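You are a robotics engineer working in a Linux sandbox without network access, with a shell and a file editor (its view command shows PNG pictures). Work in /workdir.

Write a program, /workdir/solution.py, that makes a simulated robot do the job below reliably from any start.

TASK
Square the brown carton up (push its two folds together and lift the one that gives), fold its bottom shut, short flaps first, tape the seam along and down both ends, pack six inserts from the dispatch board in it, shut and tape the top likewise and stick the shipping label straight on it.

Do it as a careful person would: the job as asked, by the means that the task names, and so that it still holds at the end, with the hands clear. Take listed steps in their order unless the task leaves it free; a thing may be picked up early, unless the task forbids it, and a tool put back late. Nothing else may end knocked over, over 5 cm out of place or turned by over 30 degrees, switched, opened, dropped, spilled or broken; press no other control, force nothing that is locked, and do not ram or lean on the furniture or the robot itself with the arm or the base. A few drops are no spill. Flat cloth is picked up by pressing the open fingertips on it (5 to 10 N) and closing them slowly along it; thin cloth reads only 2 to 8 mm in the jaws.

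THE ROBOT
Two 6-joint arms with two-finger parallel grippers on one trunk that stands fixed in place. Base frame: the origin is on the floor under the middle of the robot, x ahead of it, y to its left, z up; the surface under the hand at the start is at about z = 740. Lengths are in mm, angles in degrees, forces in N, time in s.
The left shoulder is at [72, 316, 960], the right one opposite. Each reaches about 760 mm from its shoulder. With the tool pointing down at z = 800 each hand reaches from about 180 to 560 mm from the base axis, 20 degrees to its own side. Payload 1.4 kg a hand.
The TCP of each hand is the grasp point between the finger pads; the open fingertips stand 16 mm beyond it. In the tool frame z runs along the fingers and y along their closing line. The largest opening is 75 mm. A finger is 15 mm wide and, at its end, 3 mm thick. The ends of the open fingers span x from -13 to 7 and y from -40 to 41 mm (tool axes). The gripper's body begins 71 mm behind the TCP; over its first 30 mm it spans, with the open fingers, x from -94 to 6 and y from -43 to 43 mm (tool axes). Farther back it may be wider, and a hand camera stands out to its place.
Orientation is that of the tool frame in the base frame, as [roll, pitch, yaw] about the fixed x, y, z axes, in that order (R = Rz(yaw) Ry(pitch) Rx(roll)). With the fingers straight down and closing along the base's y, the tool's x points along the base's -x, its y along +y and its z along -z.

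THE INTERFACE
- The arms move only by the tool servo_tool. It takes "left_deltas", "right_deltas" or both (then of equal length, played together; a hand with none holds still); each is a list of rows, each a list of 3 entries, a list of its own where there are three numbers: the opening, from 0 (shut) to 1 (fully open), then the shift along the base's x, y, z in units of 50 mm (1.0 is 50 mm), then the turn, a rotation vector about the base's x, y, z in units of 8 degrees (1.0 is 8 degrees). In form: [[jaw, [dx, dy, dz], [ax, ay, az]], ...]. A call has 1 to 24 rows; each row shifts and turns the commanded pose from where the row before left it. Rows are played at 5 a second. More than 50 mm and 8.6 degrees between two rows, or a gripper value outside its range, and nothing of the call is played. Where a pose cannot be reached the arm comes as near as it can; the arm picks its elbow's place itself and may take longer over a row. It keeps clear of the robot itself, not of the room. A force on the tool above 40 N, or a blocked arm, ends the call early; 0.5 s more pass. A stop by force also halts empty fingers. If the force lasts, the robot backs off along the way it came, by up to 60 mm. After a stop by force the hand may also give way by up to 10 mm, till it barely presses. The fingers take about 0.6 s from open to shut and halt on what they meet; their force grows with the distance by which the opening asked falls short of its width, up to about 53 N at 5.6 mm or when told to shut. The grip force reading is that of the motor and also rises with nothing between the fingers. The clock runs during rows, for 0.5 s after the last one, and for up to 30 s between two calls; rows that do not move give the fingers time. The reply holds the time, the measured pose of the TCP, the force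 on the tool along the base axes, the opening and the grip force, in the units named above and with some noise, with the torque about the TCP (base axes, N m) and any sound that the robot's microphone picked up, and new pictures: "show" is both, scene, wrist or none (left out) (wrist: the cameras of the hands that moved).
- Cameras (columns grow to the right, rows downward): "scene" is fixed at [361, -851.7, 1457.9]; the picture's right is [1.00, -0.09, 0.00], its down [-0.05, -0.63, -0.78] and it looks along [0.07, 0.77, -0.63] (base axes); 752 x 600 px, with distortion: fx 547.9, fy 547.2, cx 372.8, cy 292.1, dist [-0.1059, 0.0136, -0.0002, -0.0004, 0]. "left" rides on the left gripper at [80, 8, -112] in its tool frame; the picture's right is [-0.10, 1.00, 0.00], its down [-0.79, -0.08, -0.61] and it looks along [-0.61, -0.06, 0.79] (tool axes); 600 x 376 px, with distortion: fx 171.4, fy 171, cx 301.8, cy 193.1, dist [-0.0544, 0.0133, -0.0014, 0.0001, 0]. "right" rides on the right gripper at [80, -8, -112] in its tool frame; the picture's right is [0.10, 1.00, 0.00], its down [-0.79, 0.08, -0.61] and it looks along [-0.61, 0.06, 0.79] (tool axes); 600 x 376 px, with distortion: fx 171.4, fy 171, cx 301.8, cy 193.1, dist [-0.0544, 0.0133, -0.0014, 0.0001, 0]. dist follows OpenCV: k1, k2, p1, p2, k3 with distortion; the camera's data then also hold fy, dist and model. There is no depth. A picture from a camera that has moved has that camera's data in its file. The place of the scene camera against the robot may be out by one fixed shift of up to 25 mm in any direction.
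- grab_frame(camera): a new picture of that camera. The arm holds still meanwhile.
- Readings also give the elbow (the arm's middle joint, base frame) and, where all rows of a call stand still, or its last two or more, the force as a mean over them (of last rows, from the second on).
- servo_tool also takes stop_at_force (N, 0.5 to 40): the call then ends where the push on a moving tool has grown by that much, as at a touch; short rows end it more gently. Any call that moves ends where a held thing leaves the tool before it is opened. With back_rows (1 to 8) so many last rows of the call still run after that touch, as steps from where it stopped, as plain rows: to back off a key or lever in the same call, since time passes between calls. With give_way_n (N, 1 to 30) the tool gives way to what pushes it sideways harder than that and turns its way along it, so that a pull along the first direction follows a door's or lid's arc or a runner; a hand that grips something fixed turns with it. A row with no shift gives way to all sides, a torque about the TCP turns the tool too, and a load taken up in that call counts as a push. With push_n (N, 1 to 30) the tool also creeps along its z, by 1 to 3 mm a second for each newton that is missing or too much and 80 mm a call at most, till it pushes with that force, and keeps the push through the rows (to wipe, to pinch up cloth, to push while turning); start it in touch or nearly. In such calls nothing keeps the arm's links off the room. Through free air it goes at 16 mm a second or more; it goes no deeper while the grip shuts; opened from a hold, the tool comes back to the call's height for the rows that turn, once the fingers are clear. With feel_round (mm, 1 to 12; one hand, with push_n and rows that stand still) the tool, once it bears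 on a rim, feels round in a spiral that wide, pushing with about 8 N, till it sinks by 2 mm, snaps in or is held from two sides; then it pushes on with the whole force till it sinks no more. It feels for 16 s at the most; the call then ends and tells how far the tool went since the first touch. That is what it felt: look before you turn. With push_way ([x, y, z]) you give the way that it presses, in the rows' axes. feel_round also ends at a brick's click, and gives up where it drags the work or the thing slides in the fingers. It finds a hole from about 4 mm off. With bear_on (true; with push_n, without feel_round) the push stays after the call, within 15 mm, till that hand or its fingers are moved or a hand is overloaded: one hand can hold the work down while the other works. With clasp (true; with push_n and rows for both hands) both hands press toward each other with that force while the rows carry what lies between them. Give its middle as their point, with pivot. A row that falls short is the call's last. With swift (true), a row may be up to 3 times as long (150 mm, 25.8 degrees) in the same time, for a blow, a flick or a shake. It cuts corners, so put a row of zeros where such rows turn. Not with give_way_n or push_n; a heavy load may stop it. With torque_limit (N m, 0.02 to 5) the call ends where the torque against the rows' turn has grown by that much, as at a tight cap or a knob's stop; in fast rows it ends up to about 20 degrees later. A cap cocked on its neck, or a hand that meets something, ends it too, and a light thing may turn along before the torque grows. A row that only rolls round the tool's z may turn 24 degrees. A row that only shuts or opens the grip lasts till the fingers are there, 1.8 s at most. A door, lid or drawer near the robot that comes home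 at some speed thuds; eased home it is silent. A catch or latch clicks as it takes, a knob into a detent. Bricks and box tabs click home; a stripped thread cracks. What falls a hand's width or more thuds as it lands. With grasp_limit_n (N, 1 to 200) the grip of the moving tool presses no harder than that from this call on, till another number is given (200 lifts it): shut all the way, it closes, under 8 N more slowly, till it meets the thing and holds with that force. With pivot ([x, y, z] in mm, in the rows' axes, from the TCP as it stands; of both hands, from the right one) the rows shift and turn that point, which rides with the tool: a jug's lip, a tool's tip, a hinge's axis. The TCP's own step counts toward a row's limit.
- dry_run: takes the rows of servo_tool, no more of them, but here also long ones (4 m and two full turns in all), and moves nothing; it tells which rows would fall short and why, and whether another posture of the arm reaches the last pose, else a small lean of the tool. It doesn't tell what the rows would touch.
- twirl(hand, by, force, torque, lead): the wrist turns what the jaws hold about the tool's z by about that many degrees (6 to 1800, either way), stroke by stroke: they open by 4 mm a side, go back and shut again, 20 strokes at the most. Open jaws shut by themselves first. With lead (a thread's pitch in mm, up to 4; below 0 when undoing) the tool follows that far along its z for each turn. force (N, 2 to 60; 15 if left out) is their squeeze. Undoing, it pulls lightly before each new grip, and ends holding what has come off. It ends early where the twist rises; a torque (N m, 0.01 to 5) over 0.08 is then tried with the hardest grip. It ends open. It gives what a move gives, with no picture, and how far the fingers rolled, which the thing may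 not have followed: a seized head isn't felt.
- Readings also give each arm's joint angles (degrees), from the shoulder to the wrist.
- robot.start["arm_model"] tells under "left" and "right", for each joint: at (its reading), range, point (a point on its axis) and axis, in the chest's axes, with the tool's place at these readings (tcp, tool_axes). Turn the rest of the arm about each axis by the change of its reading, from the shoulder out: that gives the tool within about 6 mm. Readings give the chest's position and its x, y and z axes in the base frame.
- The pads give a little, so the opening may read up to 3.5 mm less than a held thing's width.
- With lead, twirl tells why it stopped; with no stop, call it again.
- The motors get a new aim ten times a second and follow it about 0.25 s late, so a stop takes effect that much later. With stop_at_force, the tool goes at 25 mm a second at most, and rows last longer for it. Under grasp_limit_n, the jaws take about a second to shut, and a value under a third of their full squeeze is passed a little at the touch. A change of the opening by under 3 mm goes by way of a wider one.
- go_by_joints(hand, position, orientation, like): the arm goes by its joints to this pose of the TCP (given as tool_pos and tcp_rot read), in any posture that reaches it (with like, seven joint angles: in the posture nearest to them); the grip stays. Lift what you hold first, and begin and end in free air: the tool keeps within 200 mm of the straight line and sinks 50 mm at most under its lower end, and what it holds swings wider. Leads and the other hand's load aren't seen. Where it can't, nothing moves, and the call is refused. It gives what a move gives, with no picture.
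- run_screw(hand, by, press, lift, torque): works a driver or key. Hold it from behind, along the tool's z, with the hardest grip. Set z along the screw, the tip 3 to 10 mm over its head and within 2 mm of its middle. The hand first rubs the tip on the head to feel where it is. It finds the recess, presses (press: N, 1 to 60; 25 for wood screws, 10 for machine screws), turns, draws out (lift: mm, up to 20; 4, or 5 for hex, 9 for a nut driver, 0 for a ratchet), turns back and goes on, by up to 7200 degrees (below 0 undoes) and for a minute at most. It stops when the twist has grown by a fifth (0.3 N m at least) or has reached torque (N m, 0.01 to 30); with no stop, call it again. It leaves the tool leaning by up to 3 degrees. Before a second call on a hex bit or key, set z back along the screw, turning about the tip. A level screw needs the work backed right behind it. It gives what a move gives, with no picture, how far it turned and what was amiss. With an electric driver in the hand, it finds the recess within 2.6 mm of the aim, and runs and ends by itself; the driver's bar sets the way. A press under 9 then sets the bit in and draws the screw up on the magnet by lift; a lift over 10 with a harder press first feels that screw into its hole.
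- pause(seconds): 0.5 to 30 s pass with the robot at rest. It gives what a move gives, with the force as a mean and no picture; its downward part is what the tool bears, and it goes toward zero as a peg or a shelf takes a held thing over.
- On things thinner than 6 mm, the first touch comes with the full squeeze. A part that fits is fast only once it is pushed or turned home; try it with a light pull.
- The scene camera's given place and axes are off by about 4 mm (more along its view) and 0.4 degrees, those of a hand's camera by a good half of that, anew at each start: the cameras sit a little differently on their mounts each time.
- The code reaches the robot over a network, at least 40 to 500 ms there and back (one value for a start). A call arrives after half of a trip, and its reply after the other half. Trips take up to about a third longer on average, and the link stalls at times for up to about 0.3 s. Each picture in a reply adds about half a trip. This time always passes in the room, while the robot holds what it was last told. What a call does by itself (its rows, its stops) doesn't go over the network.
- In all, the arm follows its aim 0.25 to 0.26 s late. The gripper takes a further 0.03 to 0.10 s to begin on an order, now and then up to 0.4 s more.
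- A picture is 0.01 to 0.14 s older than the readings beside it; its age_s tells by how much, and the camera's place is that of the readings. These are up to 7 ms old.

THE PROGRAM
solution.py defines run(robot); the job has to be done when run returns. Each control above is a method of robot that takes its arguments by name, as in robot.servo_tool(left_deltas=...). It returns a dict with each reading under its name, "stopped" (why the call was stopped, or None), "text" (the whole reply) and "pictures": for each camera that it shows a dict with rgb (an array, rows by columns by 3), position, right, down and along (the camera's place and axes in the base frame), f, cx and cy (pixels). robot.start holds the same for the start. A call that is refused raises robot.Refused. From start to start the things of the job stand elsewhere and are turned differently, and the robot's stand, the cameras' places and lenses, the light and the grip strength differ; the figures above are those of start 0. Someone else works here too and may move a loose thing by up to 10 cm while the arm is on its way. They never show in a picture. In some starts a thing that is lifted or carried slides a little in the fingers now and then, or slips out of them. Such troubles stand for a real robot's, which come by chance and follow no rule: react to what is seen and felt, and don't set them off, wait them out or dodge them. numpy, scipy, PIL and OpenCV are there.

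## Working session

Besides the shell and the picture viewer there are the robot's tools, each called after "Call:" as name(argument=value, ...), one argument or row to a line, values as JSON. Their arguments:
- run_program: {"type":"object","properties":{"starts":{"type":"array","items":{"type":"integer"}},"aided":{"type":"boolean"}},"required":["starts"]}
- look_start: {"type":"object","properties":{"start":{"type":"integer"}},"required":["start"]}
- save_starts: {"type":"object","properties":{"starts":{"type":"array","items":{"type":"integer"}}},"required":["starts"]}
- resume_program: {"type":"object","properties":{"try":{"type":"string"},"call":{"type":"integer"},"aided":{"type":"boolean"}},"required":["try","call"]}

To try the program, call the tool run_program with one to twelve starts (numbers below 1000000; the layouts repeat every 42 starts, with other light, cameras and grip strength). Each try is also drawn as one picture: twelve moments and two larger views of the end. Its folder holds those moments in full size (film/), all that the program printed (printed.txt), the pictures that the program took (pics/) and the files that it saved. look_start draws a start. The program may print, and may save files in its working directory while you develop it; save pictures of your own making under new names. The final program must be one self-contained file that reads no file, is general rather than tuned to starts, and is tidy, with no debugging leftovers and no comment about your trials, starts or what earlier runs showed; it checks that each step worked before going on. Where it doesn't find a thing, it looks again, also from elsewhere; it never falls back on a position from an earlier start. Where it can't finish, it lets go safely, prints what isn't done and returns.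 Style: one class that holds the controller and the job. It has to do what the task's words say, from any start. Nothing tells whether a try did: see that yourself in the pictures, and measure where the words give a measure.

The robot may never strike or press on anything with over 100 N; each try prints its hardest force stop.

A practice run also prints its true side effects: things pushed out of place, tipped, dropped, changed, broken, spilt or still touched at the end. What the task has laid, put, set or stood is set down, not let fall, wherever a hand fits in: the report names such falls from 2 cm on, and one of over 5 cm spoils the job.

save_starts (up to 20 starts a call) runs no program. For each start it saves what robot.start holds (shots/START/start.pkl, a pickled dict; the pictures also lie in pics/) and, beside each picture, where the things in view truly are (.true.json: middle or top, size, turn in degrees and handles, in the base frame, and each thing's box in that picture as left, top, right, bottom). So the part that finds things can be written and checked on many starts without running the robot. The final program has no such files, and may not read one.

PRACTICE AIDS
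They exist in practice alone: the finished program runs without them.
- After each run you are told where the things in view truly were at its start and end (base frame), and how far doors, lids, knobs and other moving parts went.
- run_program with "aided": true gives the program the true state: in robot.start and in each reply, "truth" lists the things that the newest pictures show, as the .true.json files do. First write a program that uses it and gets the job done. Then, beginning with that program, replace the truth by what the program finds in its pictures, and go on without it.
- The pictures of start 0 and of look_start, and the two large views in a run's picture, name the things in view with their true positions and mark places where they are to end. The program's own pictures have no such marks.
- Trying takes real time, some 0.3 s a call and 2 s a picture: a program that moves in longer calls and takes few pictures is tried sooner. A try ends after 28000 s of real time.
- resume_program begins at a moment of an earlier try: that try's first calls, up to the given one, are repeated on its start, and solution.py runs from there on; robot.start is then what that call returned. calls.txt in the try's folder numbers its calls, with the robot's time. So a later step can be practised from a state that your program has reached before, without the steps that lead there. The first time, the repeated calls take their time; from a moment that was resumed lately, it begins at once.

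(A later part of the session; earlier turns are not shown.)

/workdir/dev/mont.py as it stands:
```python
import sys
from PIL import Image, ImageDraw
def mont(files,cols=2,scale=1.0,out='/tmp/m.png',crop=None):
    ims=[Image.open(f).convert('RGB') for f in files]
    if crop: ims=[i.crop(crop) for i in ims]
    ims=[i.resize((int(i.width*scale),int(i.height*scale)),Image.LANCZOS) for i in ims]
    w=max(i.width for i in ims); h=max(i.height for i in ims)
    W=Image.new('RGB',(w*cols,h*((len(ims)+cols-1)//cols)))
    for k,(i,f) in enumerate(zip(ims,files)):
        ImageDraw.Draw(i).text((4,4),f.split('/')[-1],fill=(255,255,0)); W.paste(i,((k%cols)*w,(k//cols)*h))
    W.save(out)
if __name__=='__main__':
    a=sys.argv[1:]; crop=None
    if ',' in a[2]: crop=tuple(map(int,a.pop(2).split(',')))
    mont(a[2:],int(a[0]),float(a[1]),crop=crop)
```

```bash
cd /workdir && for s in 125 86 101; do echo "## $s"; sed -n "/checkpoint s01/,/checkpoint s02/p" runs/068_start$s/log.txt | grep -E "most|span|FAIL|shove|true|choose (lift)|!" | sed 's/  */ /g' | cut -c1-130 | head -24; grep -E "found (taping|gun|table|dispatch|leaflet)" runs/068_start$s/log.txt; done
```

```text
## 125
 true [499.5 -72.3 747. 93.5] bW=178 lW=2 rW=2 tilt 0
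 shove [500.7 -74.5 93.5] [453.7 -71.6 89.7] -0.822318502865528 9.674110906722092
 true [457.5 -70. 747. 90.6] bW=178 lW=2 rW=2 tilt False
 choose lift the fold [ 14. 0. -15. -20.] -0.26
FAIL square the carton up square_up:1184>lift_fold:1098>choose:634 there is no reach or room to lift the fold
 true [457.5 -70. 747. 90.6] bW=178 lW=2 rW=2 tilt False
 true [457.5 -70. 747. 90.6] bW=178 lW=2 rW=2 tilt 0
 choose lift the fold [ 14. 0. -15. -30.] -0.23
FAIL square the carton up square_up:1184>lift_fold:1098>choose:634 there is no reach or room to lift the fold
 true [457.5 -70. 747. 90.6] bW=178 lW=2 rW=2 tilt 0
 true [457.5 -70. 747. 0.2] bW=178 lW=2 tilt 0
 choose lift the fold [ 14. 0. -15. 0.] -0.34
FAIL square the carton up square_up:1184>lift_fold:1098>choose:634 there is no reach or room to lift the fold
 true [457.5 -70. 747. 0.2] bW=178 lW=2 tilt 0
 true [457.5 -70. 747. 90.6] bW=178 lW=2 rW=2 tilt 0
 choose lift the fold [ 14. 0. -15. -10.] -0.31
FAIL square the carton up square_up:1184>lift_fold:1098>choose:634 there is no reach or room to lift the fold
 true [457.5 -70. 747. 90.6] bW=178 lW=2 rW=2 tilt 0
 true [457.5 -70. 747. 90.6] bW=178 lW=2 rW=2 tilt 0
 choose lift the fold [ 9. 0. -15. 0.] -0.16
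FAIL square the carton up square_up:1184>lift_fold:1098>choose:634 there is no reach or room to lift the fold
 true [457.5 -70. 747. 90.6] bW=178 lW=2 rW=2 tilt 0
   found table edge [325.7   0.   -1.7] 0.63
   found leaflet [751.3 -53.    2.9] 0.48
   found taping board [ 535.2 -423.7  -90.2] 0.43
   found gun [ 538.5 -355.1    2.2] 0.38
   found dispatch board [540.8 326.3  40. ] 0.51
## 86
 true [ 332. -154. 747. 90.3] bW=178 lW=2 rW=2 tilt 0
 shove [ 329.6 -155.7 89.9] [ 378.3 -149.9 90.2] 6.52617095624565 11.66427117345025
 true [ 386.1 -154.1 747. 92.2] bW=178 lW=2 rW=2 tilt False
 shove [ 382.5 -162. 91.9] [ 385.1 -149.1 90.1] -1.6573752317794685 12.172863937526515
 true [ 390.4 -149.5 747. 87.7] bW=178 lW=2 rW=2 tilt False
 choose lift the fold [ 9. 0. -15. 0.] -0.16
FAIL square the carton up square_up:1184>lift_fold:1098>choose:634 there is no reach or room to lift the fold
 true [ 390.4 -149.5 747. 87.7] bW=178 lW=2 rW=2 tilt False
 true [ 390.4 -149.5 747. 87.7] bW=178 lW=2 rW=2 tilt 0
 shove [ 389.8 -150.9 87.8] [ 389.6 -150.1 90.9] 6.353282192860519 12.24687854595956
 true [ 392.9 -149.9 747. 88.4] bW=178 lW=2 rW=2 tilt False
 shove [ 389.9 -155.4 88. ] [ 384.9 -147.2 90.1] 2.2315055598832743 12.161224828024103
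 true [ 393.4 -148.9 747. 89.1] bW=178 lW=2 rW=2 tilt False
 choose lift the fold [ 9. 15. -15. 0.] -0.08
 most 20
 span 418 416
 span 418 389
 true [ 378.9 -223.3 814. 83.7] bW=124 lW=56 rW=56 tilt False
 true [ 378.1 -192.3 829. 81.4] bW=89 lW=91 rW=91 tilt 0
   found table edge [172.8   0.    1.7] 0.39
   found leaflet [653.2 -78.    5.6] 0.6
   found taping board [ 403.2 -505.7  -89.7] 0.42
   found gun [ 407.9 -434.2    2.1] 0.51
   found dispatch board [447.7 251.5  24.7] 0.52
## 101
 true [ 473.3 -114.4 747. 87. ] bW=178 lW=2 rW=2 tilt 0
 shove [ 473. -117.5 87.2] [ 441.2 -101.8 87.5] -3.0000000000001137 7.583521875641168
 true [449. -99.5 747. 86.8] bW=178 lW=2 rW=2 tilt False
 choose lift the fold [ 14. -15. -15. 10.] -0.21
FAIL square the carton up square_up:1184>lift_fold:1098>choose:634 there is no reach or room to lift the fold
 true [449. -99.5 747. 86.8] bW=178 lW=2 rW=2 tilt False
 true [449. -99.5 747. 86.8] bW=178 lW=2 rW=2 tilt 0
 choose lift the fold [ 9. -15. -15. 0.] -0.11
 most 20
 span 415 413
 span 415 412
 true [449.1 -91. 747. 87.7] bW=178 lW=2 rW=2 tilt 0
 choose lift the fold [ 9. -30. -15. -10.] 0.33
 most 21
 [105] ! ['stopped in row 7 (left hand): the force on the tool passed its limit at 40 N (the readings are from after the stop); th
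 span 414 413
 span 414 409
 true [427.1 -94.2 747. 94.4] bW=178 lW=2 rW=2 tilt 0
 shove [426.6 -97.9 94.7] [437.7 -97.6 84.6] -1.4427195117802398 12.069681176621742
 true [443. -98.4 747. 84.8] bW=178 lW=2 rW=2 tilt False
 choose lift the fold [ 9. 0. -15. 10.] -0.04
 most 22
 span 415 412
 span 415 389
   found table edge [273.   0.  -1.] 0.52
   found leaflet [ 740.6 -151.8    2.7] 0.55
   found taping board [ 480.5 -460.3  -95.2] 0.43
   found gun [ 489.6 -390.1   -3.1] 0.48
   found dispatch board [500.8 297.  -33.5] 0.54
```

```bash
cd /workdir && bash dev/f 86 s06 90 190 068 | tail -62; ls runs/068_start86/*.png
```

```text
 choose pack -85 30 insert 5 [180 37 -12 6] 0.64
 look insert 5 [484.2 272.6 26.6] 0.63
 look carton [404.2 -44.5 182.4 91.2 0.3 -1.2 -1.9 -0.1 90 90 90 90] 0.4
 true [397.1 -43.2 792.5 -176.8] bW=92 fB=90 lB=90 lW=88 tilt 90
 choose drag -1 [2 -35 -38 0] 1.05
 look carton [393.9 -88.3 84.7 91.9 2.9 1.7 0 -0.1 90 90 90 90] 0.51
 true [393.2 -85.9 793 85.2] bW=92 lW=88 rW=88 tilt 90
 choose pack -85 -32 insert 1 [180 37 -12 6] 0.55
 look insert 1 [452.6 145.4 25.9] 0.62
 look carton [390.7 -95.4 85.1 91.9 -3 1.1 -5.7 -2.5 90 90 90 90] 0.34
 look wide carton upright [390.9 -96.1 85.1 90.9 -2.7 0.3 -5.7 -5.1 90 90 90 90] 0.35
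 true [393.8 -86.4 792.5 -92.7] bW=92 rB=90 rW=88 tilt 90
 [661] lag ('l', [160, 24], array([52., 57., 57., 17., 64., -44]), array([-1., 8., 5., 12., 7., -2]), 7)
 [661] ! ['stopped in row 7 (left hand): the arm was blocked']
FAIL pack the inserts pack:1747>lay_insert:1730>move:2017>move:462>follow:438 the arm was stopped: stopped in row 7 (left hand): the arm was blocked
[661] at t=1219 | l p[430 -238 840.2] e[0 0 0] F[0 0 0] o48 | r p[320.2 -481.6 994] e[0 0 0] F[0 0 0] o0
 true [393 -114.9 833.5 -92.4] bB=90 bW=92 fB=90 rB=90 rT=-54 rW=88 tilt 88
 look carton [410.3 -126.1 95.1 91.7 2 1.6 -2 -4.7 90 90 90 90] 0.44
 true [411.8 -125.9 793 94.8] bW=92 lB=90 lW=88 rT=-45 rW=88 tilt 90
 look carton [409.8 -134.3 95.8 92.7 -2.3 2.1 -7.9 -5.1 90 90 90 90] 0.35
 look wide carton upright [408.2 -135.4 96.2 91.8 -3.6 0 -8.1 -5.3 90 90 90 90] 0.34
 true [411.3 -125.9 792.5 -82.9] bW=92 fB=90 rB=90 rT=-45 rW=88 tilt 90
 choose pack -85 30 insert 6 [0 30 -12 6] 0.32
 look insert 6 [440.7 364 25.3] 0.63
 look carton [421.8 -146.2 99.8 94.7 -5.5 1.9 -10 -7.4 90 90 90 90] 0.32
 look wide carton upright [419.3 -146.7 102.7 94.1 -5.3 1.7 -10.1 0.5 90 90 90 90] 0.39
 true [419.1 -136.2 792.5 -75.9] bB=90 bW=92 rB=90 rT=-45 rW=88 tilt 90
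 [711] lag ('l', [150, 22], array([55., 64., 49., 14., 72., -22]), array([1., 6., 5., 11., 3., -0]), 7)
 [711] ! ['stopped in row 7 (left hand): the arm was blocked (forearm on something outside)']
FAIL pack the inserts pack:1747>lay_insert:1730>move:2017>move:462>follow:438 the arm was stopped: stopped in row 7 (left hand): the arm was blocked (forearm on something outside)
[711] at t=1326 | l p[432 -268.6 824.4] e[0 0 0] F[0 0 0] o48 | r p[312.7 -226.1 985] e[0 0 0] F[0 0 0] o0
 true [418.3 -162.2 817.5 106.4] bB=90 bW=92 lW=88 rB=90 rT=-50 rW=88 tilt 90
 look carton [420.5 -173.5 107.3 91.8 0.1 -0.6 -5.2 3.4 90 90 90 90] 0.42
 true [420.6 -172.7 792 107] bW=92 lW=88 rB=90 rT=-45 rW=88 tilt 90
 look carton [419.3 -183.1 107.9 92.5 -2.2 -5.3 -11 8.4 90 90 90 90] 0.37
 look wide carton upright [423.3 -182.4 107.5 93.6 -5.7 -2.5 -7.5 7.6 90 90 90 90] 0.38
 true [421 -172.2 792 -71.1] bB=90 bW=92 rB=90 rT=-45 rW=88 tilt 90
 choose drag 1 [0 70 38 180] 1.06
 look carton [402.8 -113 92.3 96.8 -1 4.3 -6.7 8.9 90 90 90 90] 0.37
 look wide carton upright [403.1 -122.6 92.2 93.3 -1.5 -1.8 -7.5 2 90 90 90 90] 0.46
 true [404.7 -121.6 792 91.5] bB=90 bT=-5 bW=92 lW=88 rB=90 rT=-45 rW=88 tilt 90
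 choose pack 0 -32 insert 2 [0 0 22 0] -0.31
FAIL pack the inserts pack:1753>take_insert:1716 there is no reach or room to pack an insert
[773] at t=1436 | l p[325.7 16.1 982.5] e[5.6 0.1 4.2] F[0 0 0] o0 | r p[319 -214 979.8] e[1.6 -0 -0] F[0 0 0] o0
 true [404.7 -121.6 792 91.5] bT=-5 bW=92 lW=88 rB=90 rT=-45 rW=88 tilt 90
 look carton [404.4 -124 91.7 91.6 -3.4 -2.7 -0.5 2.7 90 90 90 90] 0.48
 true [404.7 -121.6 792 91.5] bT=-5 bW=92 lB=90 lW=88 rT=-45 rW=88 tilt 90
 choose pack 0 -32 insert 2 [0 0 22 6] -0.31
FAIL pack the inserts pack:1753>take_insert:1716 there is no reach or room to pack an insert
[782] at t=1460 | l p[361.4 9.1 975] e[7.2 2.7 7.4] F[0 0 0] o0 | r p[322.9 -223.4 1004.9] e[-0.6 3 0.2] F[0 0 0] o0
 true [404.7 -121.6 792 91.5] bB=90 bT=-5 bW=92 lB=90 lW=88 rT=-45 rW=88 tilt 90
 look carton [404.8 -124.6 91.7 92.2 -3.7 -1.6 1.1 3.1 90 90 90 90] 0.46
 true [404.7 -121.6 792 91.5] bT=-5 bW=92 lB=90 lW=88 rB=90 rT=-45 rW=88 tilt 90
 choose pack 0 -32 insert 2 [0 0 22 6] -0.33
FAIL pack the inserts pack:1753>take_insert:1716 there is no reach or room to pack an insert
[790] at t=1477 | l p[375 29.8 972.8] e[6.2 1.4 10.3] F[0 0 0] o0 | r p[332.6 -224.7 996.1] e[-1.5 0.4 -0] F[0 0 0] o0
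 true [404.7 -121.6 792 91.5] bT=-5 bW=92 lB=90 lW=88 rB=90 rT=-45 rW=88 tilt 90
Not done: pack the inserts, fold its top shut, tape the top, put the tape gun back, take the label, stick it on, confirm the label
== checkpoint s07 call 794 t 1487.4 real 2482
 choose take the tape gun [20 0] 1.05
 look gun [319.3 -500.7 -105.4] 0.58
 look gun [401.6 -433 2.6] 0.6
runs/068_start86/fail0098_scene.png
runs/068_start86/fail0263_scene.png
runs/068_start86/fail0661_scene.png
runs/068_start86/fail0711_scene.png
runs/068_start86/fail0773_scene.png
runs/068_start86/fail0782_scene.png
runs/068_start86/fail0790_scene.png
runs/068_start86/film.png
```

```bash
cd /workdir && ls runs/068_start86/pics | awk -F_ '$1>640 && $1<715' | grep png | tr '\n' ' '; python3 dev/mont.py 2 1.3 150,100,600,450 runs/068_start86/fail0661_scene.png runs/068_start86/fail0711_scene.png
```

```text
646_left.png 656_left.png 667_left.png 692_left.png 694_right.png 698_left.png 711_left.png 
```

View /tmp/m.png

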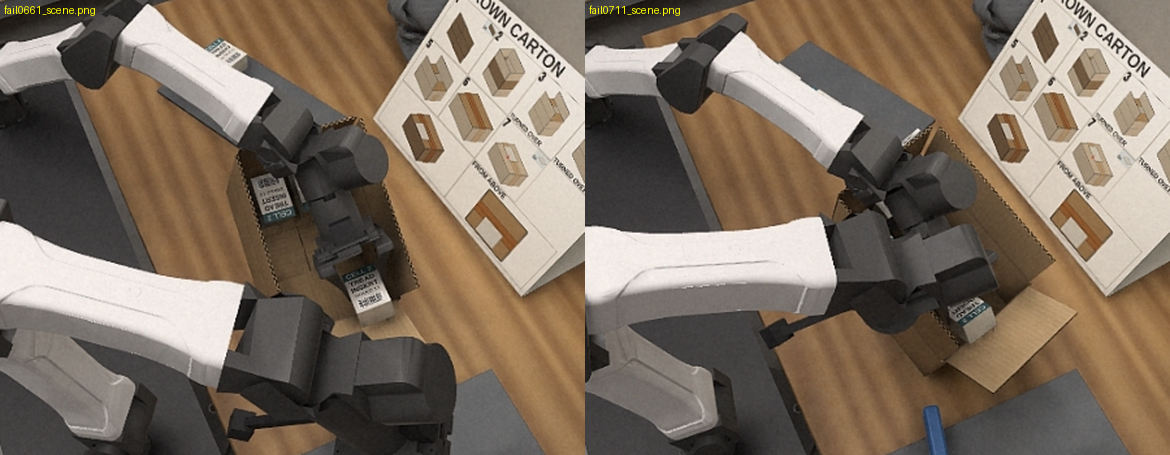

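```bash
cd /workdir && python3 dev/mont.py 2 1.0 runs/068_start86/pics/656_left.png runs/068_start86/pics/698_left.png; sed -n 650,662p runs/068_start86/calls.txt; grep -h -B1 -A2 "look carton" runs/068_start8[78]/log.txt runs/068_start9[124]/log.txt | grep -A3 "look insert" | grep -E "look carton|true" | sed 's/  */ /g' | cut -c1-100 | head -70
```

```text
650 1194.5 s servo_tool
651 1200.4 s servo_tool
652 1204.0 s servo_tool
653 1205.2 s servo_tool
654 1206.4 s servo_tool
655 1207.6 s servo_tool
656 1207.7 s grab_frame
657 1212.4 s servo_tool
658 1213.8 s servo_tool
659 1215.0 s servo_tool
660 1216.2 s servo_tool
661 1218.7 s servo_tool
662 1218.8 s grab_frame
 look carton [391. 4.2 181. 93.1 1.3 -1.7 6.1 2.5 90. 90. 90. 90. ] 0.46
 true [ 392.2 7.7 792.5 -177.1] bT=6 bW=92 lB=90 lW=88 tilt 90
 look carton [395.1 4.2 179.2 93.7 1.4 -0.1 6.4 2.4 90. 90. 90. 90. ] 0.4
 true [ 396.7 7.2 792.5 -178.1] bT=6 bW=92 lB=90 lW=88 tilt 90
 look carton [404.8 -16. 87.9 92.4 -0.2 -2.2 -6.4 -0.4 90. 90. 90. 90. ] 0.42
 true [406.4 -14. 792.5 -90.1] bW=92 rB=90 rW=88 tilt 90
 look carton [403.2 -19.1 89. 92.6 -5.2 0. -3.2 0.1 90. 90. 90. 90. ] 0.4
 true [406.9 -14. 792.5 -90.1] bW=92 rB=90 rW=88 tilt 90
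 look carton [405.8 -15.9 88.3 92. -0.9 0.9 -7.4 0.7 90. 90. 90. 90. ] 0.42
 true [406.4 -15. 793. 87.8] bW=92 lW=88 rW=88 tilt 90
 look carton [405.9 -18. 88.5 91.7 -5.1 2.9 -9.5 2.2 90. 90. 90. 90. ] 0.4
 true [406.4 -15. 793. 87.8] bW=92 lW=88 rW=88 tilt 90
 look carton [455.5 16. 180.9 92.9 -1.7 0.2 3. 0.5 90. 90. 90. 90. ] 0.46
 true [ 451.3 18.6 793. -176.8] bT=4 bW=92 lB=90 lW=88 tilt 90
 look carton [457.9 14.9 180.5 93. -0.3 -4.7 2.9 -1.4 90. 90. 90. 90. ] 0.39
 true [ 454.8 18.6 793. -177.8] bT=4 bW=92 lB=90 lW=88 tilt 90
 look carton [425.1 -30.1 87.5 91.2 -3.4 1.7 -0.8 -4.7 90. 90. 90. 90. ] 0.44
 true [425.4 -23.7 793. -90.8] bW=92 rB=90 rW=88 tilt 90
 look carton [425.2 -40.3 86.6 91. -3.1 3.7 -2. -1.8 90. 90. 90. 90. ] 0.41
 true [425.4 -34.2 792.5 -92.4] bW=92 rB=90 rW=88 tilt 90
 look carton [427.4 -38.9 85.9 91.4 -0.5 1.4 -2.1 0.1 90. 90. 90. 90. ] 0.43
 true [425.9 -34.7 793. 85.6] bW=92 lW=88 rW=88 tilt 90
 look carton [425.7 -39.4 85.8 91. -0.2 3.2 -2.5 1.1 90. 90. 90. 90. ] 0.47
 true [425.4 -34.7 793. 85.3] bW=92 lW=88 rW=88 tilt 90
 look carton [394.3 7.6 179.3 92.7 1.2 -1.6 -0.7 -0.2 90. 90. 90. 90. ] 0.41
 true [ 394.2 11.1 792.5 -179.1] bW=92 lB=90 lW=88 tilt 90
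 look carton [397.3 8.6 178.9 93.1 1.7 -4.3 -0.8 0.4 90. 90. 90. 90. ] 0.39
 true [ 394.2 11.1 792.5 -179.1] bW=92 lB=90 lW=88 tilt 90
 look carton [394.8 -19.1 85.7 91.8 -1. 0.4 -1.6 0.2 90. 90. 90. 90. ] 0.39
 true [396.6 -13.4 792.5 -92.8] bW=92 rB=90 rW=88 tilt 90
 look carton [394.8 -20.4 85.9 90.9 -1.2 -2.9 0.4 1.4 90. 90. 90. 90. ] 0.38
 true [396.6 -13.4 792.5 -92.8] bW=92 rB=90 rW=88 tilt 90
 look carton [395.2 -18.1 84.8 91.1 0. -4.4 -0.9 1.6 90. 90. 90. 90. ] 0.4
 true [396.1 -13.9 793. 85.1] bW=92 lW=88 rW=88 tilt 90
 look carton [395.5 -14.9 85. 91.8 -0.4 -4.4 0. -0.8 90. 90. 90. 90. ] 0.37
 true [396.1 -13.9 793. 85.1] bW=92 lW=88 rW=88 tilt 90
 look carton [398.9 9.1 179.9 92.5 0.5 -0.8 0. 1.4 90. 90. 90. 90. ] 0.38
 true [ 397.8 10.6 792.5 -178.4] bW=92 lB=90 lW=88 tilt 90
 look carton [400.4 9. 180. 91.4 0.8 0. -1.2 2.2 90. 90. 90. 90. ] 0.35
 true [ 398.3 10.6 792.5 -178.7] bW=92 lB=90 lW=88 tilt 90
 look carton [395.2 -20.9 84.5 92. -1.9 -0.9 0.6 1.1 90. 90. 90. 90. ] 0.41
 true [394.7 -17.9 792.5 -93.3] bW=92 rB=90 rW=88 tilt 90
 look carton [394.8 -20.9 85.1 92.8 -2.2 -2.1 -0.8 0.4 90. 90. 90. 90. ] 0.42
 true [395.2 -17.9 792.5 -93.3] bW=92 rB=90 rW=88 tilt 90
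 look carton [393.9 -21. 84.2 92.3 -0.3 -2.6 0.2 -3.7 90. 90. 90. 90. ] 0.36
 true [394.7 -17.9 793. 84.5] bW=92 lW=88 rW=88 tilt 90
 look carton [395.5 -19.2 84.7 92.6 -0.2 -4.3 -0.3 -1.5 90. 90. 90. 90. ] 0.39
 true [394.7 -17.9 793. 84.5] bW=92 lW=88 rW=88 tilt 90
 look carton [441. 7.6 179.1 92.2 0.3 -0. 0.6 0.7 90. 90. 90. 90. ] 0.41
 true [438.6 12.7 793. -1.7] bB=90 bW=92 lB=90 lW=88 rW=88 tilt 90
 look carton [441.8 6.5 177.9 92.5 1.4 -2.8 -0. 1.2 90. 90. 90. 90. ] 0.39
 true [440.6 12.7 793. -2.2] bW=92 fB=90 lB=90 lW=88 rW=88 tilt 90
 look carton [420.4 -18.4 86.6 93.1 -2.7 2.4 0.1 -0.2 90. 90. 90. 90. ] 0.44
 true [420.1 -11.3 793. 86.9] bB=90 bW=92 fB=90 lW=88 rB=90 rW=88 tilt 90
 look carton [419. -19.2 87.9 92.4 -7.1 0.7 -0.4 -0. 90. 90. 90. 90. ] 0.42
 true [421.6 -11.8 793. -90.7] bB=90 bW=92 fB=90 rB=90 rW=88 tilt 90
 look carton [420.6 -16.1 87.3 93.9 -1.5 1.8 -1.4 0. 90. 90. 90. 90. ] 0.4
 true [421.1 -11.8 793. 86.9] bW=92 lW=88 rB=90 rW=88 tilt 90
 look carton [421.3 -14.8 87. 92. -0.1 0.3 -0.8 0.2 90. 90. 90. 90. ] 0.42
 true [421.1 -11.8 793. 86.9] bW=92 lW=88 rW=88 tilt 90
```

View /tmp/m.png

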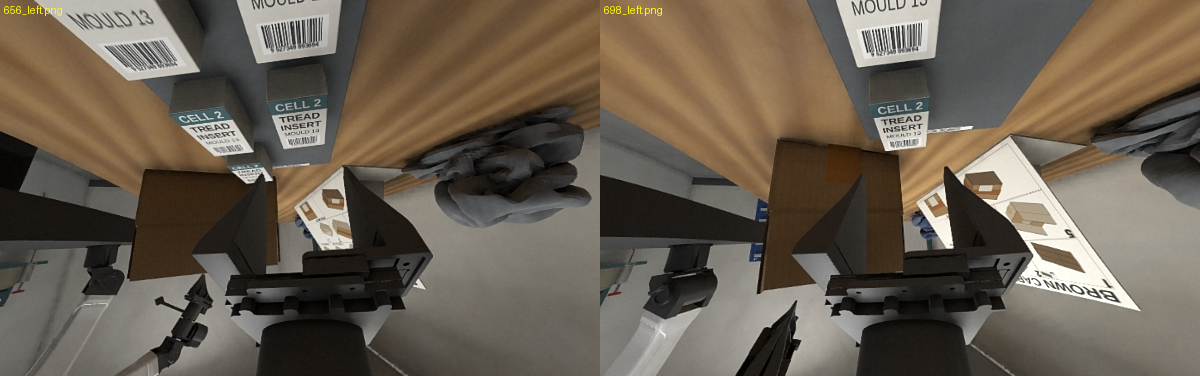

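```bash
cd /workdir && bash dev/f 89 s06 120 170 068 | grep -v "^ true" | tail -52 | head -40; python3 dev/mont.py 2 1.3 200,0,650,400 runs/068_start89/fail0553_scene.png $(ls runs/068_start89/fail*.png | tail -1)
```

```text
 [553] lag ('l', [529, 178], array([-25., 32., 83., 53., 97., 63]), array([71., 3., -25., 16., -25., -110]), 24)
 [553] ! ['stopped in row 12 (left hand): the held thing left the tool']
FAIL pack the inserts pack:1747>lay_insert:1724>approach:600>travel:592>follow:438 the arm was stopped: stopped in row 12 (left hand): the held thing left the tool
[553] at t=1039 | l p[453.6 443.7 859.2] e[0 0 0] F[0 0 0] o0 | r p[320 -484.8 999.1] e[0 0 0] F[0 0 0] o0
 look carton [387 -15.3 86.9 91.9 0.7 -0.4 -4 -2.3 90 90 90 90] 0.5
 choose pack 0 30 insert 3 [0 8 12 6] 0.33
 look insert 3 [438.6 444 -7.8] 0.09
 look wide insert 3 upright [407.1 368.8 30.5] 0.43
 choose pack 0 30 insert 3 [0 8 12 6] 0.33
 look insert 3 [404.6 362.9 30.2] 0.21
 look wide insert 3 upright [289 362.7 -1.2] 0.24
 look insert 3 [404.5 362.8 30.5] 0.14
 look wide insert 3 upright [404.5 466.1 31] 0.1
 look insert 3 [399.5 359.7 30.1] 0.14
 look wide insert 3 upright [484.2 287.5 7.4] 0.21
FAIL pack the inserts pack:1753>take_insert:1718>pick:1939>pick:1407>look:2011 the insert 3 is not to be seen
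[573] at t=1073 | l p[396.8 448 820.8] e[4.2 -4.6 2.5] F[0 0 0] o0 | r p[316.2 -149.7 1003.6] e[1.7 0.8 0.4] F[0 0 0] o0
 look carton [387 -14.8 86.8 92.2 0.6 0.5 0.7 -2.2 90 90 90 90] 0.51
 choose pack 0 30 insert 3 [0 8 12 6] 0.28
 look insert 3 [393.2 380.9 31.1] 0.22
 look wide insert 3 upright [288.7 372.5 -0.1] 0.22
 look insert 3 [398.4 360.9 30.8] 0.13
 look wide insert 3 upright [490.6 280 3.3] 0.2
 look insert 3 [406.4 366 30.6] 0.18
 look wide insert 3 upright [410.3 477.2 119] 0.26
FAIL pack the inserts pack:1753>take_insert:1718>pick:1939>pick:1407>look:2011 the insert 3 is not to be seen
[591] at t=1111 | l p[343.4 458.2 815.1] e[2.8 -5 -2.3] F[0 0 0] o0 | r p[334.6 -180.6 977.9] e[3.7 0.3 2.8] F[0 0 0] o0
 look carton [386.6 -15.4 86.8 92.2 0.6 -0.4 2.8 -2.3 90 90 90 90] 0.52
 choose pack 0 30 insert 3 [0 8 12 6] 0.32
 look insert 3 [393.4 382 31.6] 0.21
 look wide insert 3 upright [391.7 482.1 30.4] 0.27
 look insert 3 [405.3 361.7 30.6] 0.22
 look wide insert 3 upright [484.9 292.2 4.4] 0.26
 look insert 3 [408 363.1 31.4] 0.21
 look wide insert 3 upright [481.9 357.5 120.1] 0.24
FAIL pack the inserts pack:1753>take_insert:1718>pick:1939>pick:1407>look:2011 the insert 3 is not to be seen
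[610] at t=1161 | l p[353.7 464.5 818.7] e[6.2 -3.8 4] F[0 0 0] o0 | r p[324.2 -162.5 985.5] e[1 1.4 3.9] F[0 0 0] o0
 look carton [386.8 -14.9 86.9 91.8 0.6 -0.4 2.7 -2.4 90 90 90 90] 0.53
 choose pack 0 30 insert 3 [0 8 12 6] 0.33
 look insert 3 [400.5 369.2 30.1] 0.2
```

View /tmp/m.png

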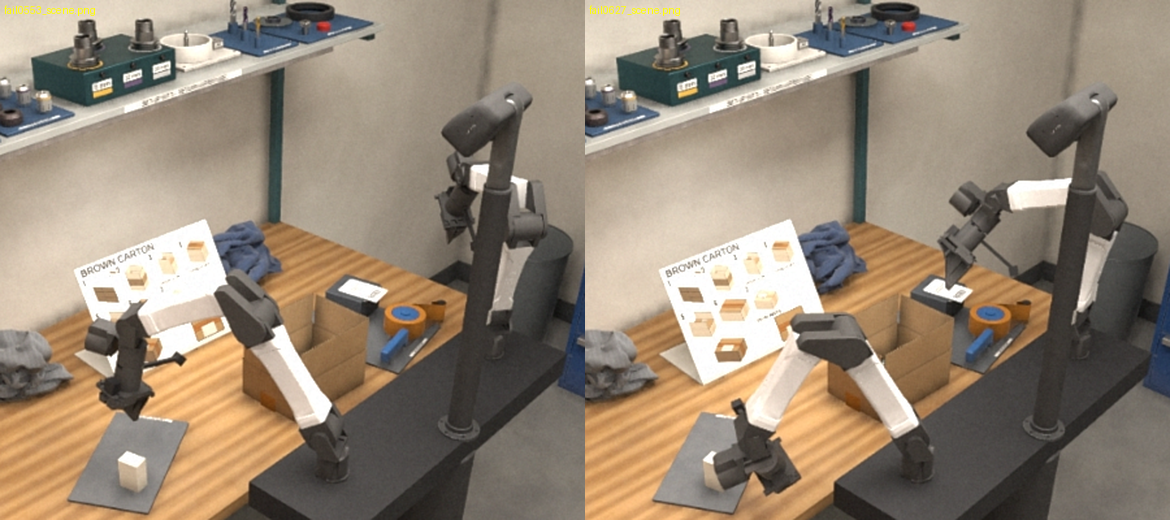

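```bash
cd /workdir && bash dev/f 96 s10 34 170 068; grep -E "gauge|offsets" runs/068_start96/log.txt; ls runs/068_start96/pics | awk -F_ '$1>795 && $1<880' | grep png | tr '\n' ' '; ls runs/068_start96/*.png; grep -n "take_label" -A3 runs/068_start106/log.txt | cut -c1-200; bash dev/f 106 s10 30 140 068
```

```text
== checkpoint s10 call 789 t 1576.2 real 2737
 look carton [480.4 -84.8 144.9 92.4 90 90 90 90 90 90 90 90] 0.5
 true [483.5 -84.9 792 145.2] bB=90 bT=89 bW=92 fT=90 lB=90 lT=90 lW=88 rT=90 rW=88 tilt 90
 choose clasp the carton [25 55 0 -30] 0.52
 choose clasp the carton [55 70 0 30] 1.02
 look carton [451.9 -35.7 128.2 91.7 90 90 90 90 90 90 90 90] 0.5
 true [452 -35.4 792 -49.9] bB=90 bT=89 bW=92 fB=90 fT=90 lB=90 lT=90 lW=88 rT=90 tilt 90
 choose take and lay the label [-32 38 1 40 45] 1.02
 look label [447.5 -530.4 -89.6] 0.71
 pale 0.93
 [815] lag ('r', [12, 3], array([-40., 21., 151., -52., 88., 66]), array([1., 1., -1., 2., 1., -1]), 3)
 [815] ! ['stopped in row 2 (right hand): the force on the tool passed its limit at 40 N (the readings are from after the stop)']
FAIL take the label take_label:1802>grip:496>send:411 the arm was stopped: stopped in row 2 (right hand): the force on the tool passed its limit at 40 N (the readings are
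[815] at t=1631 | l p[446.8 109 975.7] e[0 0 0] F[0 0 0] o0 | r p[416.4 -536.4 839.6] e[0 0 0] F[0 0 0] o0
 true [452 -35.9 792 128.3] bT=89 bW=92 fT=90 lT=90 lW=88 rT=90 rW=88 tilt 90
 look carton [449.6 -36.6 127.9 92.7 90 90 90 90 90 90 90 90] 0.4
 true [452 -35.9 792 128.3] bT=89 bW=92 fT=90 lT=90 lW=88 rT=90 rW=88 tilt 90
 choose take and lay the label [-32 38 1 40 45] 1.02
 look label [457.5 -538.7 -85.6] 0.34
 look wide label upright [572.3 -555.4 -88.3] 0.48
 pale 0.28
 choose take and lay the label [-42 38 1 40 45] 1.04
 look label [579.3 -551.4 -87.1] 0.35
 look wide label upright [629.2 -550.9 -86] 0.51
 pale 0.26
 choose take and lay the label [-42 38 1 47 45] 1.04
 look label [635.2 -549.6 -88.3] 0.45
 pale 0.29
 pale 0.32
 choose take and lay the label [-42 38 1 40 45] 1.04
 look label [642.3 -548.8 -87.6] 0.44
 pale 0.26
 pale 0.27

offsets {1: array([ 0.5,  0.4, -0.1, -2.4,  2.1, -2.7]), -1: array([ 0.2,  0.2, -0.1, -2.2,  0.5,  2.5])}
gauge [9.5 3.7] -0.0 residual [-0.  -0.7  1.2 -1.1 -0.8  0.1 -0.4  1.7]
801_left.png 802_left.png 807_left.png 810_right.png 819_left.png 827_right.png 835_right.png 851_right.png 853_left.png 855_right.png 864_left.png 866_right.png 871_right.png 878_scene.png runs/068_start96/fail0318_scene.png
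runs/068_start96/fail0815_scene.png
runs/068_start96/fail0859_scene.png
runs/068_start96/fail0902_scene.png
runs/068_start96/fail0942_scene.png
runs/068_start96/fail0993_scene.png
runs/068_start96/film.png
323:FAIL take the label take_label:1786>bring:1370 the carton does not come to its place
324-[861] at t=1651 | l p[ 427.4   42.7 1004.9] e[-1.5  2.3  4.9] F[0. 0. 0.] o0 | r p[312.4 -43.2 918. ] e[-0.1  0.6  0.3] F[0. 0. 0.] o0
325-      true [452.7  -5.5 792.  133.1] bT=89 bW=92 fT=90 lT=90 lW=88 rT=90 rW=88 tilt 90
326-Trying to take the label: the carton does not come to its place.

== checkpoint s10 call 799 t 1519.4 real 2610
 look carton [472.3 2.8 153.5 92.8 90 90 90 90 90 90 90 90] 0.49
 true [472.9 4.6 792 -25] bB=90 bT=89 bW=92 fT=90 lT=90 lW=88 tilt 90
 choose clasp the carton [15 70 0 -30] 0.63
 choose clasp the carton [55 70 0 30] 1.03
 look carton [455.7 -3.7 132 93.5 90 90 90 90 90 90 90 90] 0.3
 look wide carton upright [455.1 -8.7 137.5 93.6 90 90 90 90 90 90 90 90] 0.44
 true [456.2 -7.5 792 -40.9] bB=90 bT=89 bW=92 fT=90 lT=90 lW=88 rT=90 tilt 90
 choose clasp the carton [15 70 0 -30] 0.62
 choose clasp the carton [55 70 0 30] 1.0
 look carton [454.4 -3.5 132 93.2 90 90 90 90 90 90 90 90] 0.34
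 look wide carton upright [453.1 -9.1 136.5 93.8 90 90 90 90 90 90 90 90] 0.45
 true [453.1 -8 792 -41.1] bB=90 bT=89 bW=92 fT=90 lT=90 lW=88 rT=90 tilt 90
 choose clasp the carton [15 70 0 -30] 0.62
 choose clasp the carton [55 70 0 30] 0.98
 look carton [451.5 -5.8 132 92.2 90 90 90 90 90 90 90 90] 0.32
 look wide carton upright [447.1 -8.3 137.2 90.9 90 90 90 90 90 90 90 90] 0.44
 true [451.6 -7.9 792 -41.3] bB=90 bT=89 bW=92 fT=90 lT=90 lW=88 rT=90 tilt 90
 choose clasp the carton [15 70 0 -30] 0.62
 choose clasp the carton [55 85 0 30] 1.02
 look carton [452.2 -7.4 132 91.3 90 90 90 90 90 90 90 90] 0.29
 look wide carton upright [448.3 -9.8 138.7 89.1 90 90 90 90 90 90 90 90] 0.47
 true [450.6 -7.9 792 -40.4] bB=90 bT=89 bW=92 fT=90 lT=90 lW=88 rT=90 tilt 90
 choose clasp the carton [15 70 0 -30] 0.63
 choose clasp the carton [55 70 0 0] 0.93
 look carton [452.2 -7.6 132 94 90 90 90 90 90 90 90 90] 0.45
 true [452.7 -5.5 792 -44.8] bB=90 bT=89 bW=92 fT=90 lT=90 lW=88 rT=90 tilt 90
FAIL take the label take_label:1786>bring:1370 the carton does not come to its place
[861] at t=1651 | l p[427.4 42.7 1004.9] e[-1.5 2.3 4.9] F[0 0 0] o0 | r p[312.4 -43.2 918] e[-0.1 0.6 0.3] F[0 0 0] o0
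```

```bash
cd /workdir && python3 dev/mont.py 3 0.75 runs/068_start96/pics/810_right.png runs/068_start96/pics/827_right.png runs/068_start96/fail0815_scene.png; sed -n 808,817p runs/068_start96/calls.txt; grep -n "choose clasp" runs/068_start*/log.txt | awk -F: '{print $1}' | uniq -c
```

```text
808 1622.2 s servo_tool
809 1622.4 s grab_frame
810 1624.3 s servo_tool
811 1625.7 s servo_tool
812 1627.0 s servo_tool
813 1628.4 s servo_tool
814 1630.3 s servo_tool
815 1631.4 s servo_tool
816 1631.6 s grab_frame
817 1634.3 s servo_tool
     12 runs/068_start101/log.txt
     18 runs/068_start106/log.txt
      6 runs/068_start122/log.txt
      8 runs/068_start86/log.txt
      8 runs/068_start87/log.txt
     12 runs/068_start88/log.txt
      6 runs/068_start89/log.txt
      8 runs/068_start91/log.txt
      8 runs/068_start92/log.txt
      8 runs/068_start94/log.txt
      8 runs/068_start96/log.txt
```

View /tmp/m.png

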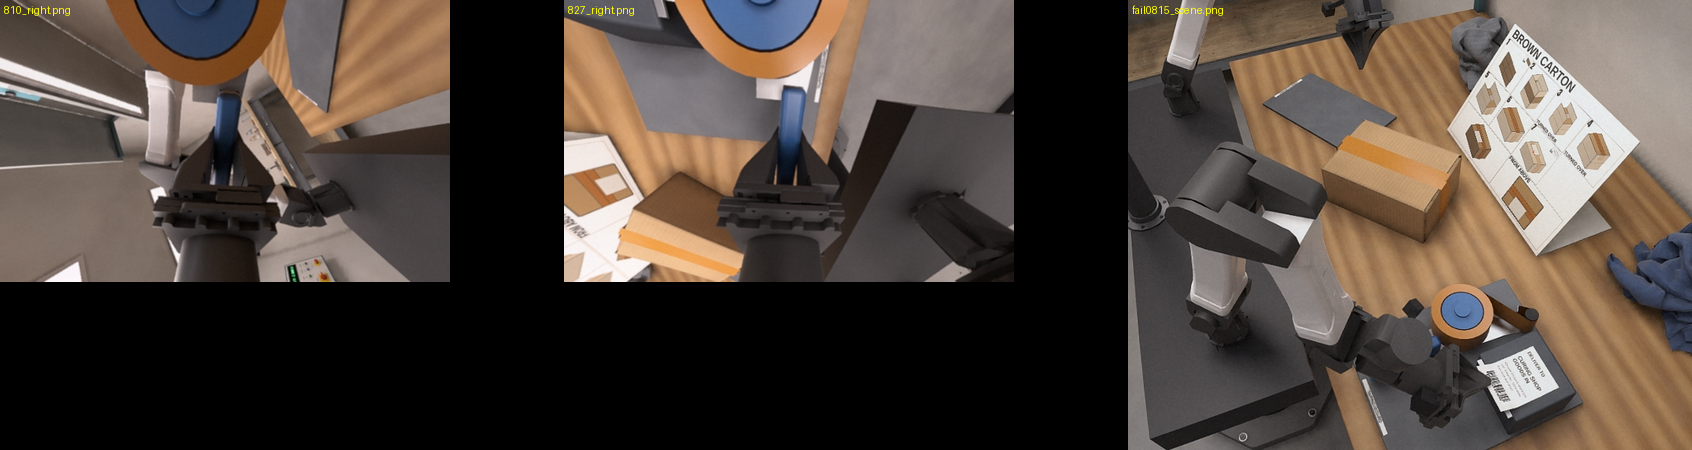

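```bash
cd /workdir && bash dev/f 122 s08 70 200 068 | grep -Ev "^ ?\[[0-9]+\] want|^ want" | cut -c1-190 | head -48; grep -E "found (taping|gun|table|dispatch|leaflet)" runs/068_start122/log.txt; python3 dev/mont.py 1 1.2 100,50,700,520 $(ls runs/068_start122/fail*.png | head -1)
```

```text
== checkpoint s08 call 695 t 1516.9 real 2520
 choose take the tape gun [10 180] 1.02
 look gun [237.6 -518.8 -100.9] 0.56
 choose hold the flap [60 46 12] 1.02
 look carton [461.3 -98.4 143 92.2 48.3 88.3 51.9 91.4 90 90 90 90] 0.51
 glance carton [459.9 -100.3 143.3 91 47.3 88.3 90 91.4 90 90 90 90] 0.47
 red ........................... [1 2 2 2 3 3 3 3 3 3 15 20 11 21 21 7 7 6 6 3 3 3 4 4 3 3 2 1]
 glance carton [459.3 -100.2 143 90.6 92.5 90 90 90 90 90 90 90] 0.48
 red ......###..########........ [4 4 4 3 4 3 2 0 0 0 0 0 0 0 0 0 0 0 0 2 4 4 4 3 3 4 3 4]
 glance carton [458.8 -99.8 143 89.8 90 90 90 90 90 90 90 90] 0.46
 red ......###..########........ [3 3 4 3 3 4 2 0 0 0 0 0 0 0 0 0 0 0 0 2 3 4 4 4 4 4 4 5]
 glance carton [458.8 -99.6 142.9 89.9 90 90 90 90 90 90 90 90] 0.44
 red ......#############........ [4 4 3 4 4 4 2 0 0 0 0 0 0 0 0 0 0 0 0 3 4 5 5 5 4 4 5 5]
 glance carton [460.9 -101.3 143.1 91.5 90 90 90 90 90 90 90 90] 0.29
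 red #########################.. [0 0 0 0 0 0 0 0 0 0 0 0 0 0 0 0 0 0 0 0 0 0 0 0]
 rips [3 1]
 glance carton [473.8 -80.4 142.7 89.6 90 90 90 90 90 90 90 90] 0.32
 red #######################.... [1 1 0 0 0 1 1 1 1 1 1 1 1 1 1 1 0 1 1 1 1 6 3 2 3 3 3 2]
 glance carton [473.8 -80.4 142.7 89.6 90 90 90 90 90 90 90 90] 0.32
 red ######################..... [0 0 0 0 0 0 1 1 1 1 1 1 1 1 1 0 0 0 1 1 1 6 3 2 3 3 3 2]
 [786] ! ['right hand out of reach, approached as far as the arm can: row 2 (row 2: the arm would meet the other arm; short by 3.0 mm and 1.0 degrees)']
FAIL tape the top tape:1965>tape:1660>strip:1635>roll:1950>roll:1576 the arm fell short of its way
[788] at t=1668 | l p[437.8 -26.7 847.2] e[-1.1 1.5 -7.1] F[0 0 0] o0 | r p[365.7 4.9 820] e[7.2 5.5 9.3] F[0 0 0] o22
 look carton [462.6 -98.3 143.5 91.2 91.1 91.2 112.9 90.2 90 90 90 90] 0.46
 choose tape the carton [430 -30 145] -0.72
FAIL tape the top tape:1965>tape:1650>taping_place:1538>choose:634 there is no reach or room to tape the carton
[795] at t=1693 | l p[399.3 44.9 987] e[1.1 -0.1 0.6] F[0 0 0] o0 | r p[214.1 -367.7 847.4] e[-0.3 -1.6 2.1] F[0 0 0] o22
 look carton [460.7 -97.4 143.3 92.7 72.4 91.2 112.2 89.6 90 90 90 90] 0.46
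 choose tape the carton [430 -30 155] -0.79
FAIL tape the top tape:1965>tape:1650>taping_place:1538>choose:634 there is no reach or room to tape the carton
[801] at t=1708 | l p[417.9 39.4 966.4] e[-0.6 -0.7 -0.4] F[0 0 0] o0 | r p[214.6 -367.5 848.3] e[-0.7 -1.8 1.2] F[0 0 0] o22
 look carton [461.4 -97 143.3 92.8 69.5 90.7 114.3 90.1 90 90 90 90] 0.51
 choose tape the carton [415 -30 155] -0.72
FAIL tape the top tape:1965>tape:1650>taping_place:1538>choose:634 there is no reach or room to tape the carton
[807] at t=1723 | l p[395 45.3 961.5] e[0.3 -1.1 1] F[0 0 0] o0 | r p[215.6 -367.6 849] e[-1.8 -1.7 0.5] F[0 0 0] o22
 look carton [460.3 -97.7 143 92.9 71 90.6 114.8 89.8 90 90 90 90] 0.5
 choose tape the carton [415 -30 155] -0.72
FAIL tape the top tape:1965>tape:1650>taping_place:1538>choose:634 there is no reach or room to tape the carton
[813] at t=1738 | l p[402.9 48.5 953.9] e[1.5 -2.3 1.7] F[0 0 0] o0 | r p[215.8 -367.7 849.6] e[-1.9 -1.5 -0.2] F[0 0 0] o22
Not done: tape the top, put the tape gun back, take the label, stick it on, confirm the label
== checkpoint s09 call 817 t 1748.0 real 2975
 choose take the tape gun [20 0] 1.03
 look gun [234.8 -516 -100.3] 0.58
 look gun [325.7 -450.4 7.8] 0.54
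   found table edge [164.8   0.   -2.4] 0.29
   found leaflet [ 599.4 -129.9   10.5] 0.52
   found taping board [ 325.4 -517.6  -85.4] 0.41
   found gun [ 324.9 -446.2    6.3] 0.51
   found dispatch board [369.4 203.4  85.4] 0.53
```

View /tmp/m.png

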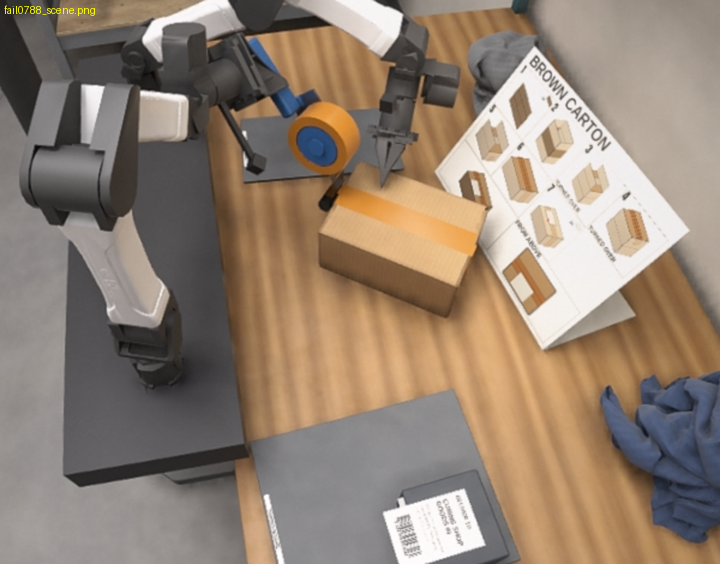

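```bash
cd /workdir && bash dev/f 101 s08 220 230 068 | grep -E -B2 -A3 "lag" | grep -v "^ red" | cut -c1-215; grep "choose tape" runs/068_start101/log.txt | uniq; grep -E "offsets" -A1 runs/068_start101/log.txt;  python3 dev/mont.py 2 1.2 100,50,600,450 runs/068_start101/fail0832_scene.png runs/068_start101/fail0938_scene.png
```

```text
 want[-85 565 85] read[-81 565 82] true[-185 550 3] a12 F[0 0 0] o22
 [832] lag ('r', [84, 17], array([16., -1., 109., -2., 47., -36]), array([-0., -4., -1., -12., -2., 1]), 24)
 [832] ! ['stopped in row 24 (right hand): the arm was blocked']
FAIL tape the top tape:1965>tape:1657>tack:1611>travel:592>follow:438 the arm was stopped: stopped in row 24 (right hand): the arm was blocked
[832] at t=1842 | l p[482.1 23.7 848.5] e[0 0 0] F[0 0 0] o0 | r p[503.5 -125.5 899.3] e[0 0 0] F[0 0 0] o22
--
 want[-136 -14 77] read[-135 -16 89] true[-133 1 90] a81 F[0 0 0] o22
 [938] lag ('r', [68, 11], array([15., 24., 84., -2., 45., -28]), array([-0., -4., -2., -4., -2., -1]), 3)
 [938] ! ['stopped in row 3 (right hand): the arm was blocked']
FAIL tape the top tape:1965>tape:1660>strip:1634>hover:1586>settle:477 the arm was stopped: stopped in row 3 (right hand): the arm was blocked
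[938] at t=2032 | l p[483.6 22 847.9] e[0 0 0] F[0 0 0] o0 | r p[587.9 -75.7 857] e[0 0 0] F[0 0 0] o22
--
 want[161 -4 90] read[163 -11 93] true[172 1 90] a49 F[0 0 0] o22 snap
 [1002] lag ('r', [71, 11], array([7., 53., 48., 11., 35., -19]), array([-0., -4., -2., -4., -3., -1]), 3)
 [1002] ! ['stopped in row 3 (right hand): the arm was blocked']
FAIL tape the top tape:1965>tape:1660>strip:1628>hover:1586>settle:477 the arm was stopped: stopped in row 3 (right hand): the arm was blocked
[1002] at t=2150 | l p[458.8 34.2 848.4] e[0 0 0] F[0 0 0] o0 | r p[625.2 -86.1 793.6] e[0 0 0] F[0 0 0] o22
--
 want[-135 -6 77] read[-131 -10 92] true[-129 4 92] a82 F[0 0 0] o22
 [1031] lag ('r', [64, 13], array([15., 24., 82., 3., 46., -29]), array([-0., -3., -1., -8., 0., -1]), 3)
 [1031] ! ['stopped in row 3 (right hand): the arm was blocked']
FAIL tape the top tape:1965>tape:1660>strip:1634>hover:1586>settle:477 the arm was stopped: stopped in row 3 (right hand): the arm was blocked
[1031] at t=2213 | l p[458.7 34.1 847.8] e[0 0 0] F[0 0 0] o0 | r p[584 -78.2 858.1] e[0 0 0] F[0 0 0] o22
   choose tape the carton [430. -30. 155.] 1.04
   choose tape the carton [490. -30. 155.] 1.03
   choose tape the carton [490. -10. 155.] 1.03
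   choose tape the carton [490. -30. 155.] 1.03
   choose tape the carton [490. -10. 155.] 1.03
offsets {1: array([ 0.2,  0.4, -0.2,  1.9, -1.8, -1.3]), -1: array([-0.1,  0.2,  0.3,  3.1,  0.9,  0. ])}
   found table edge [273.   0.  -1.] 0.52
```

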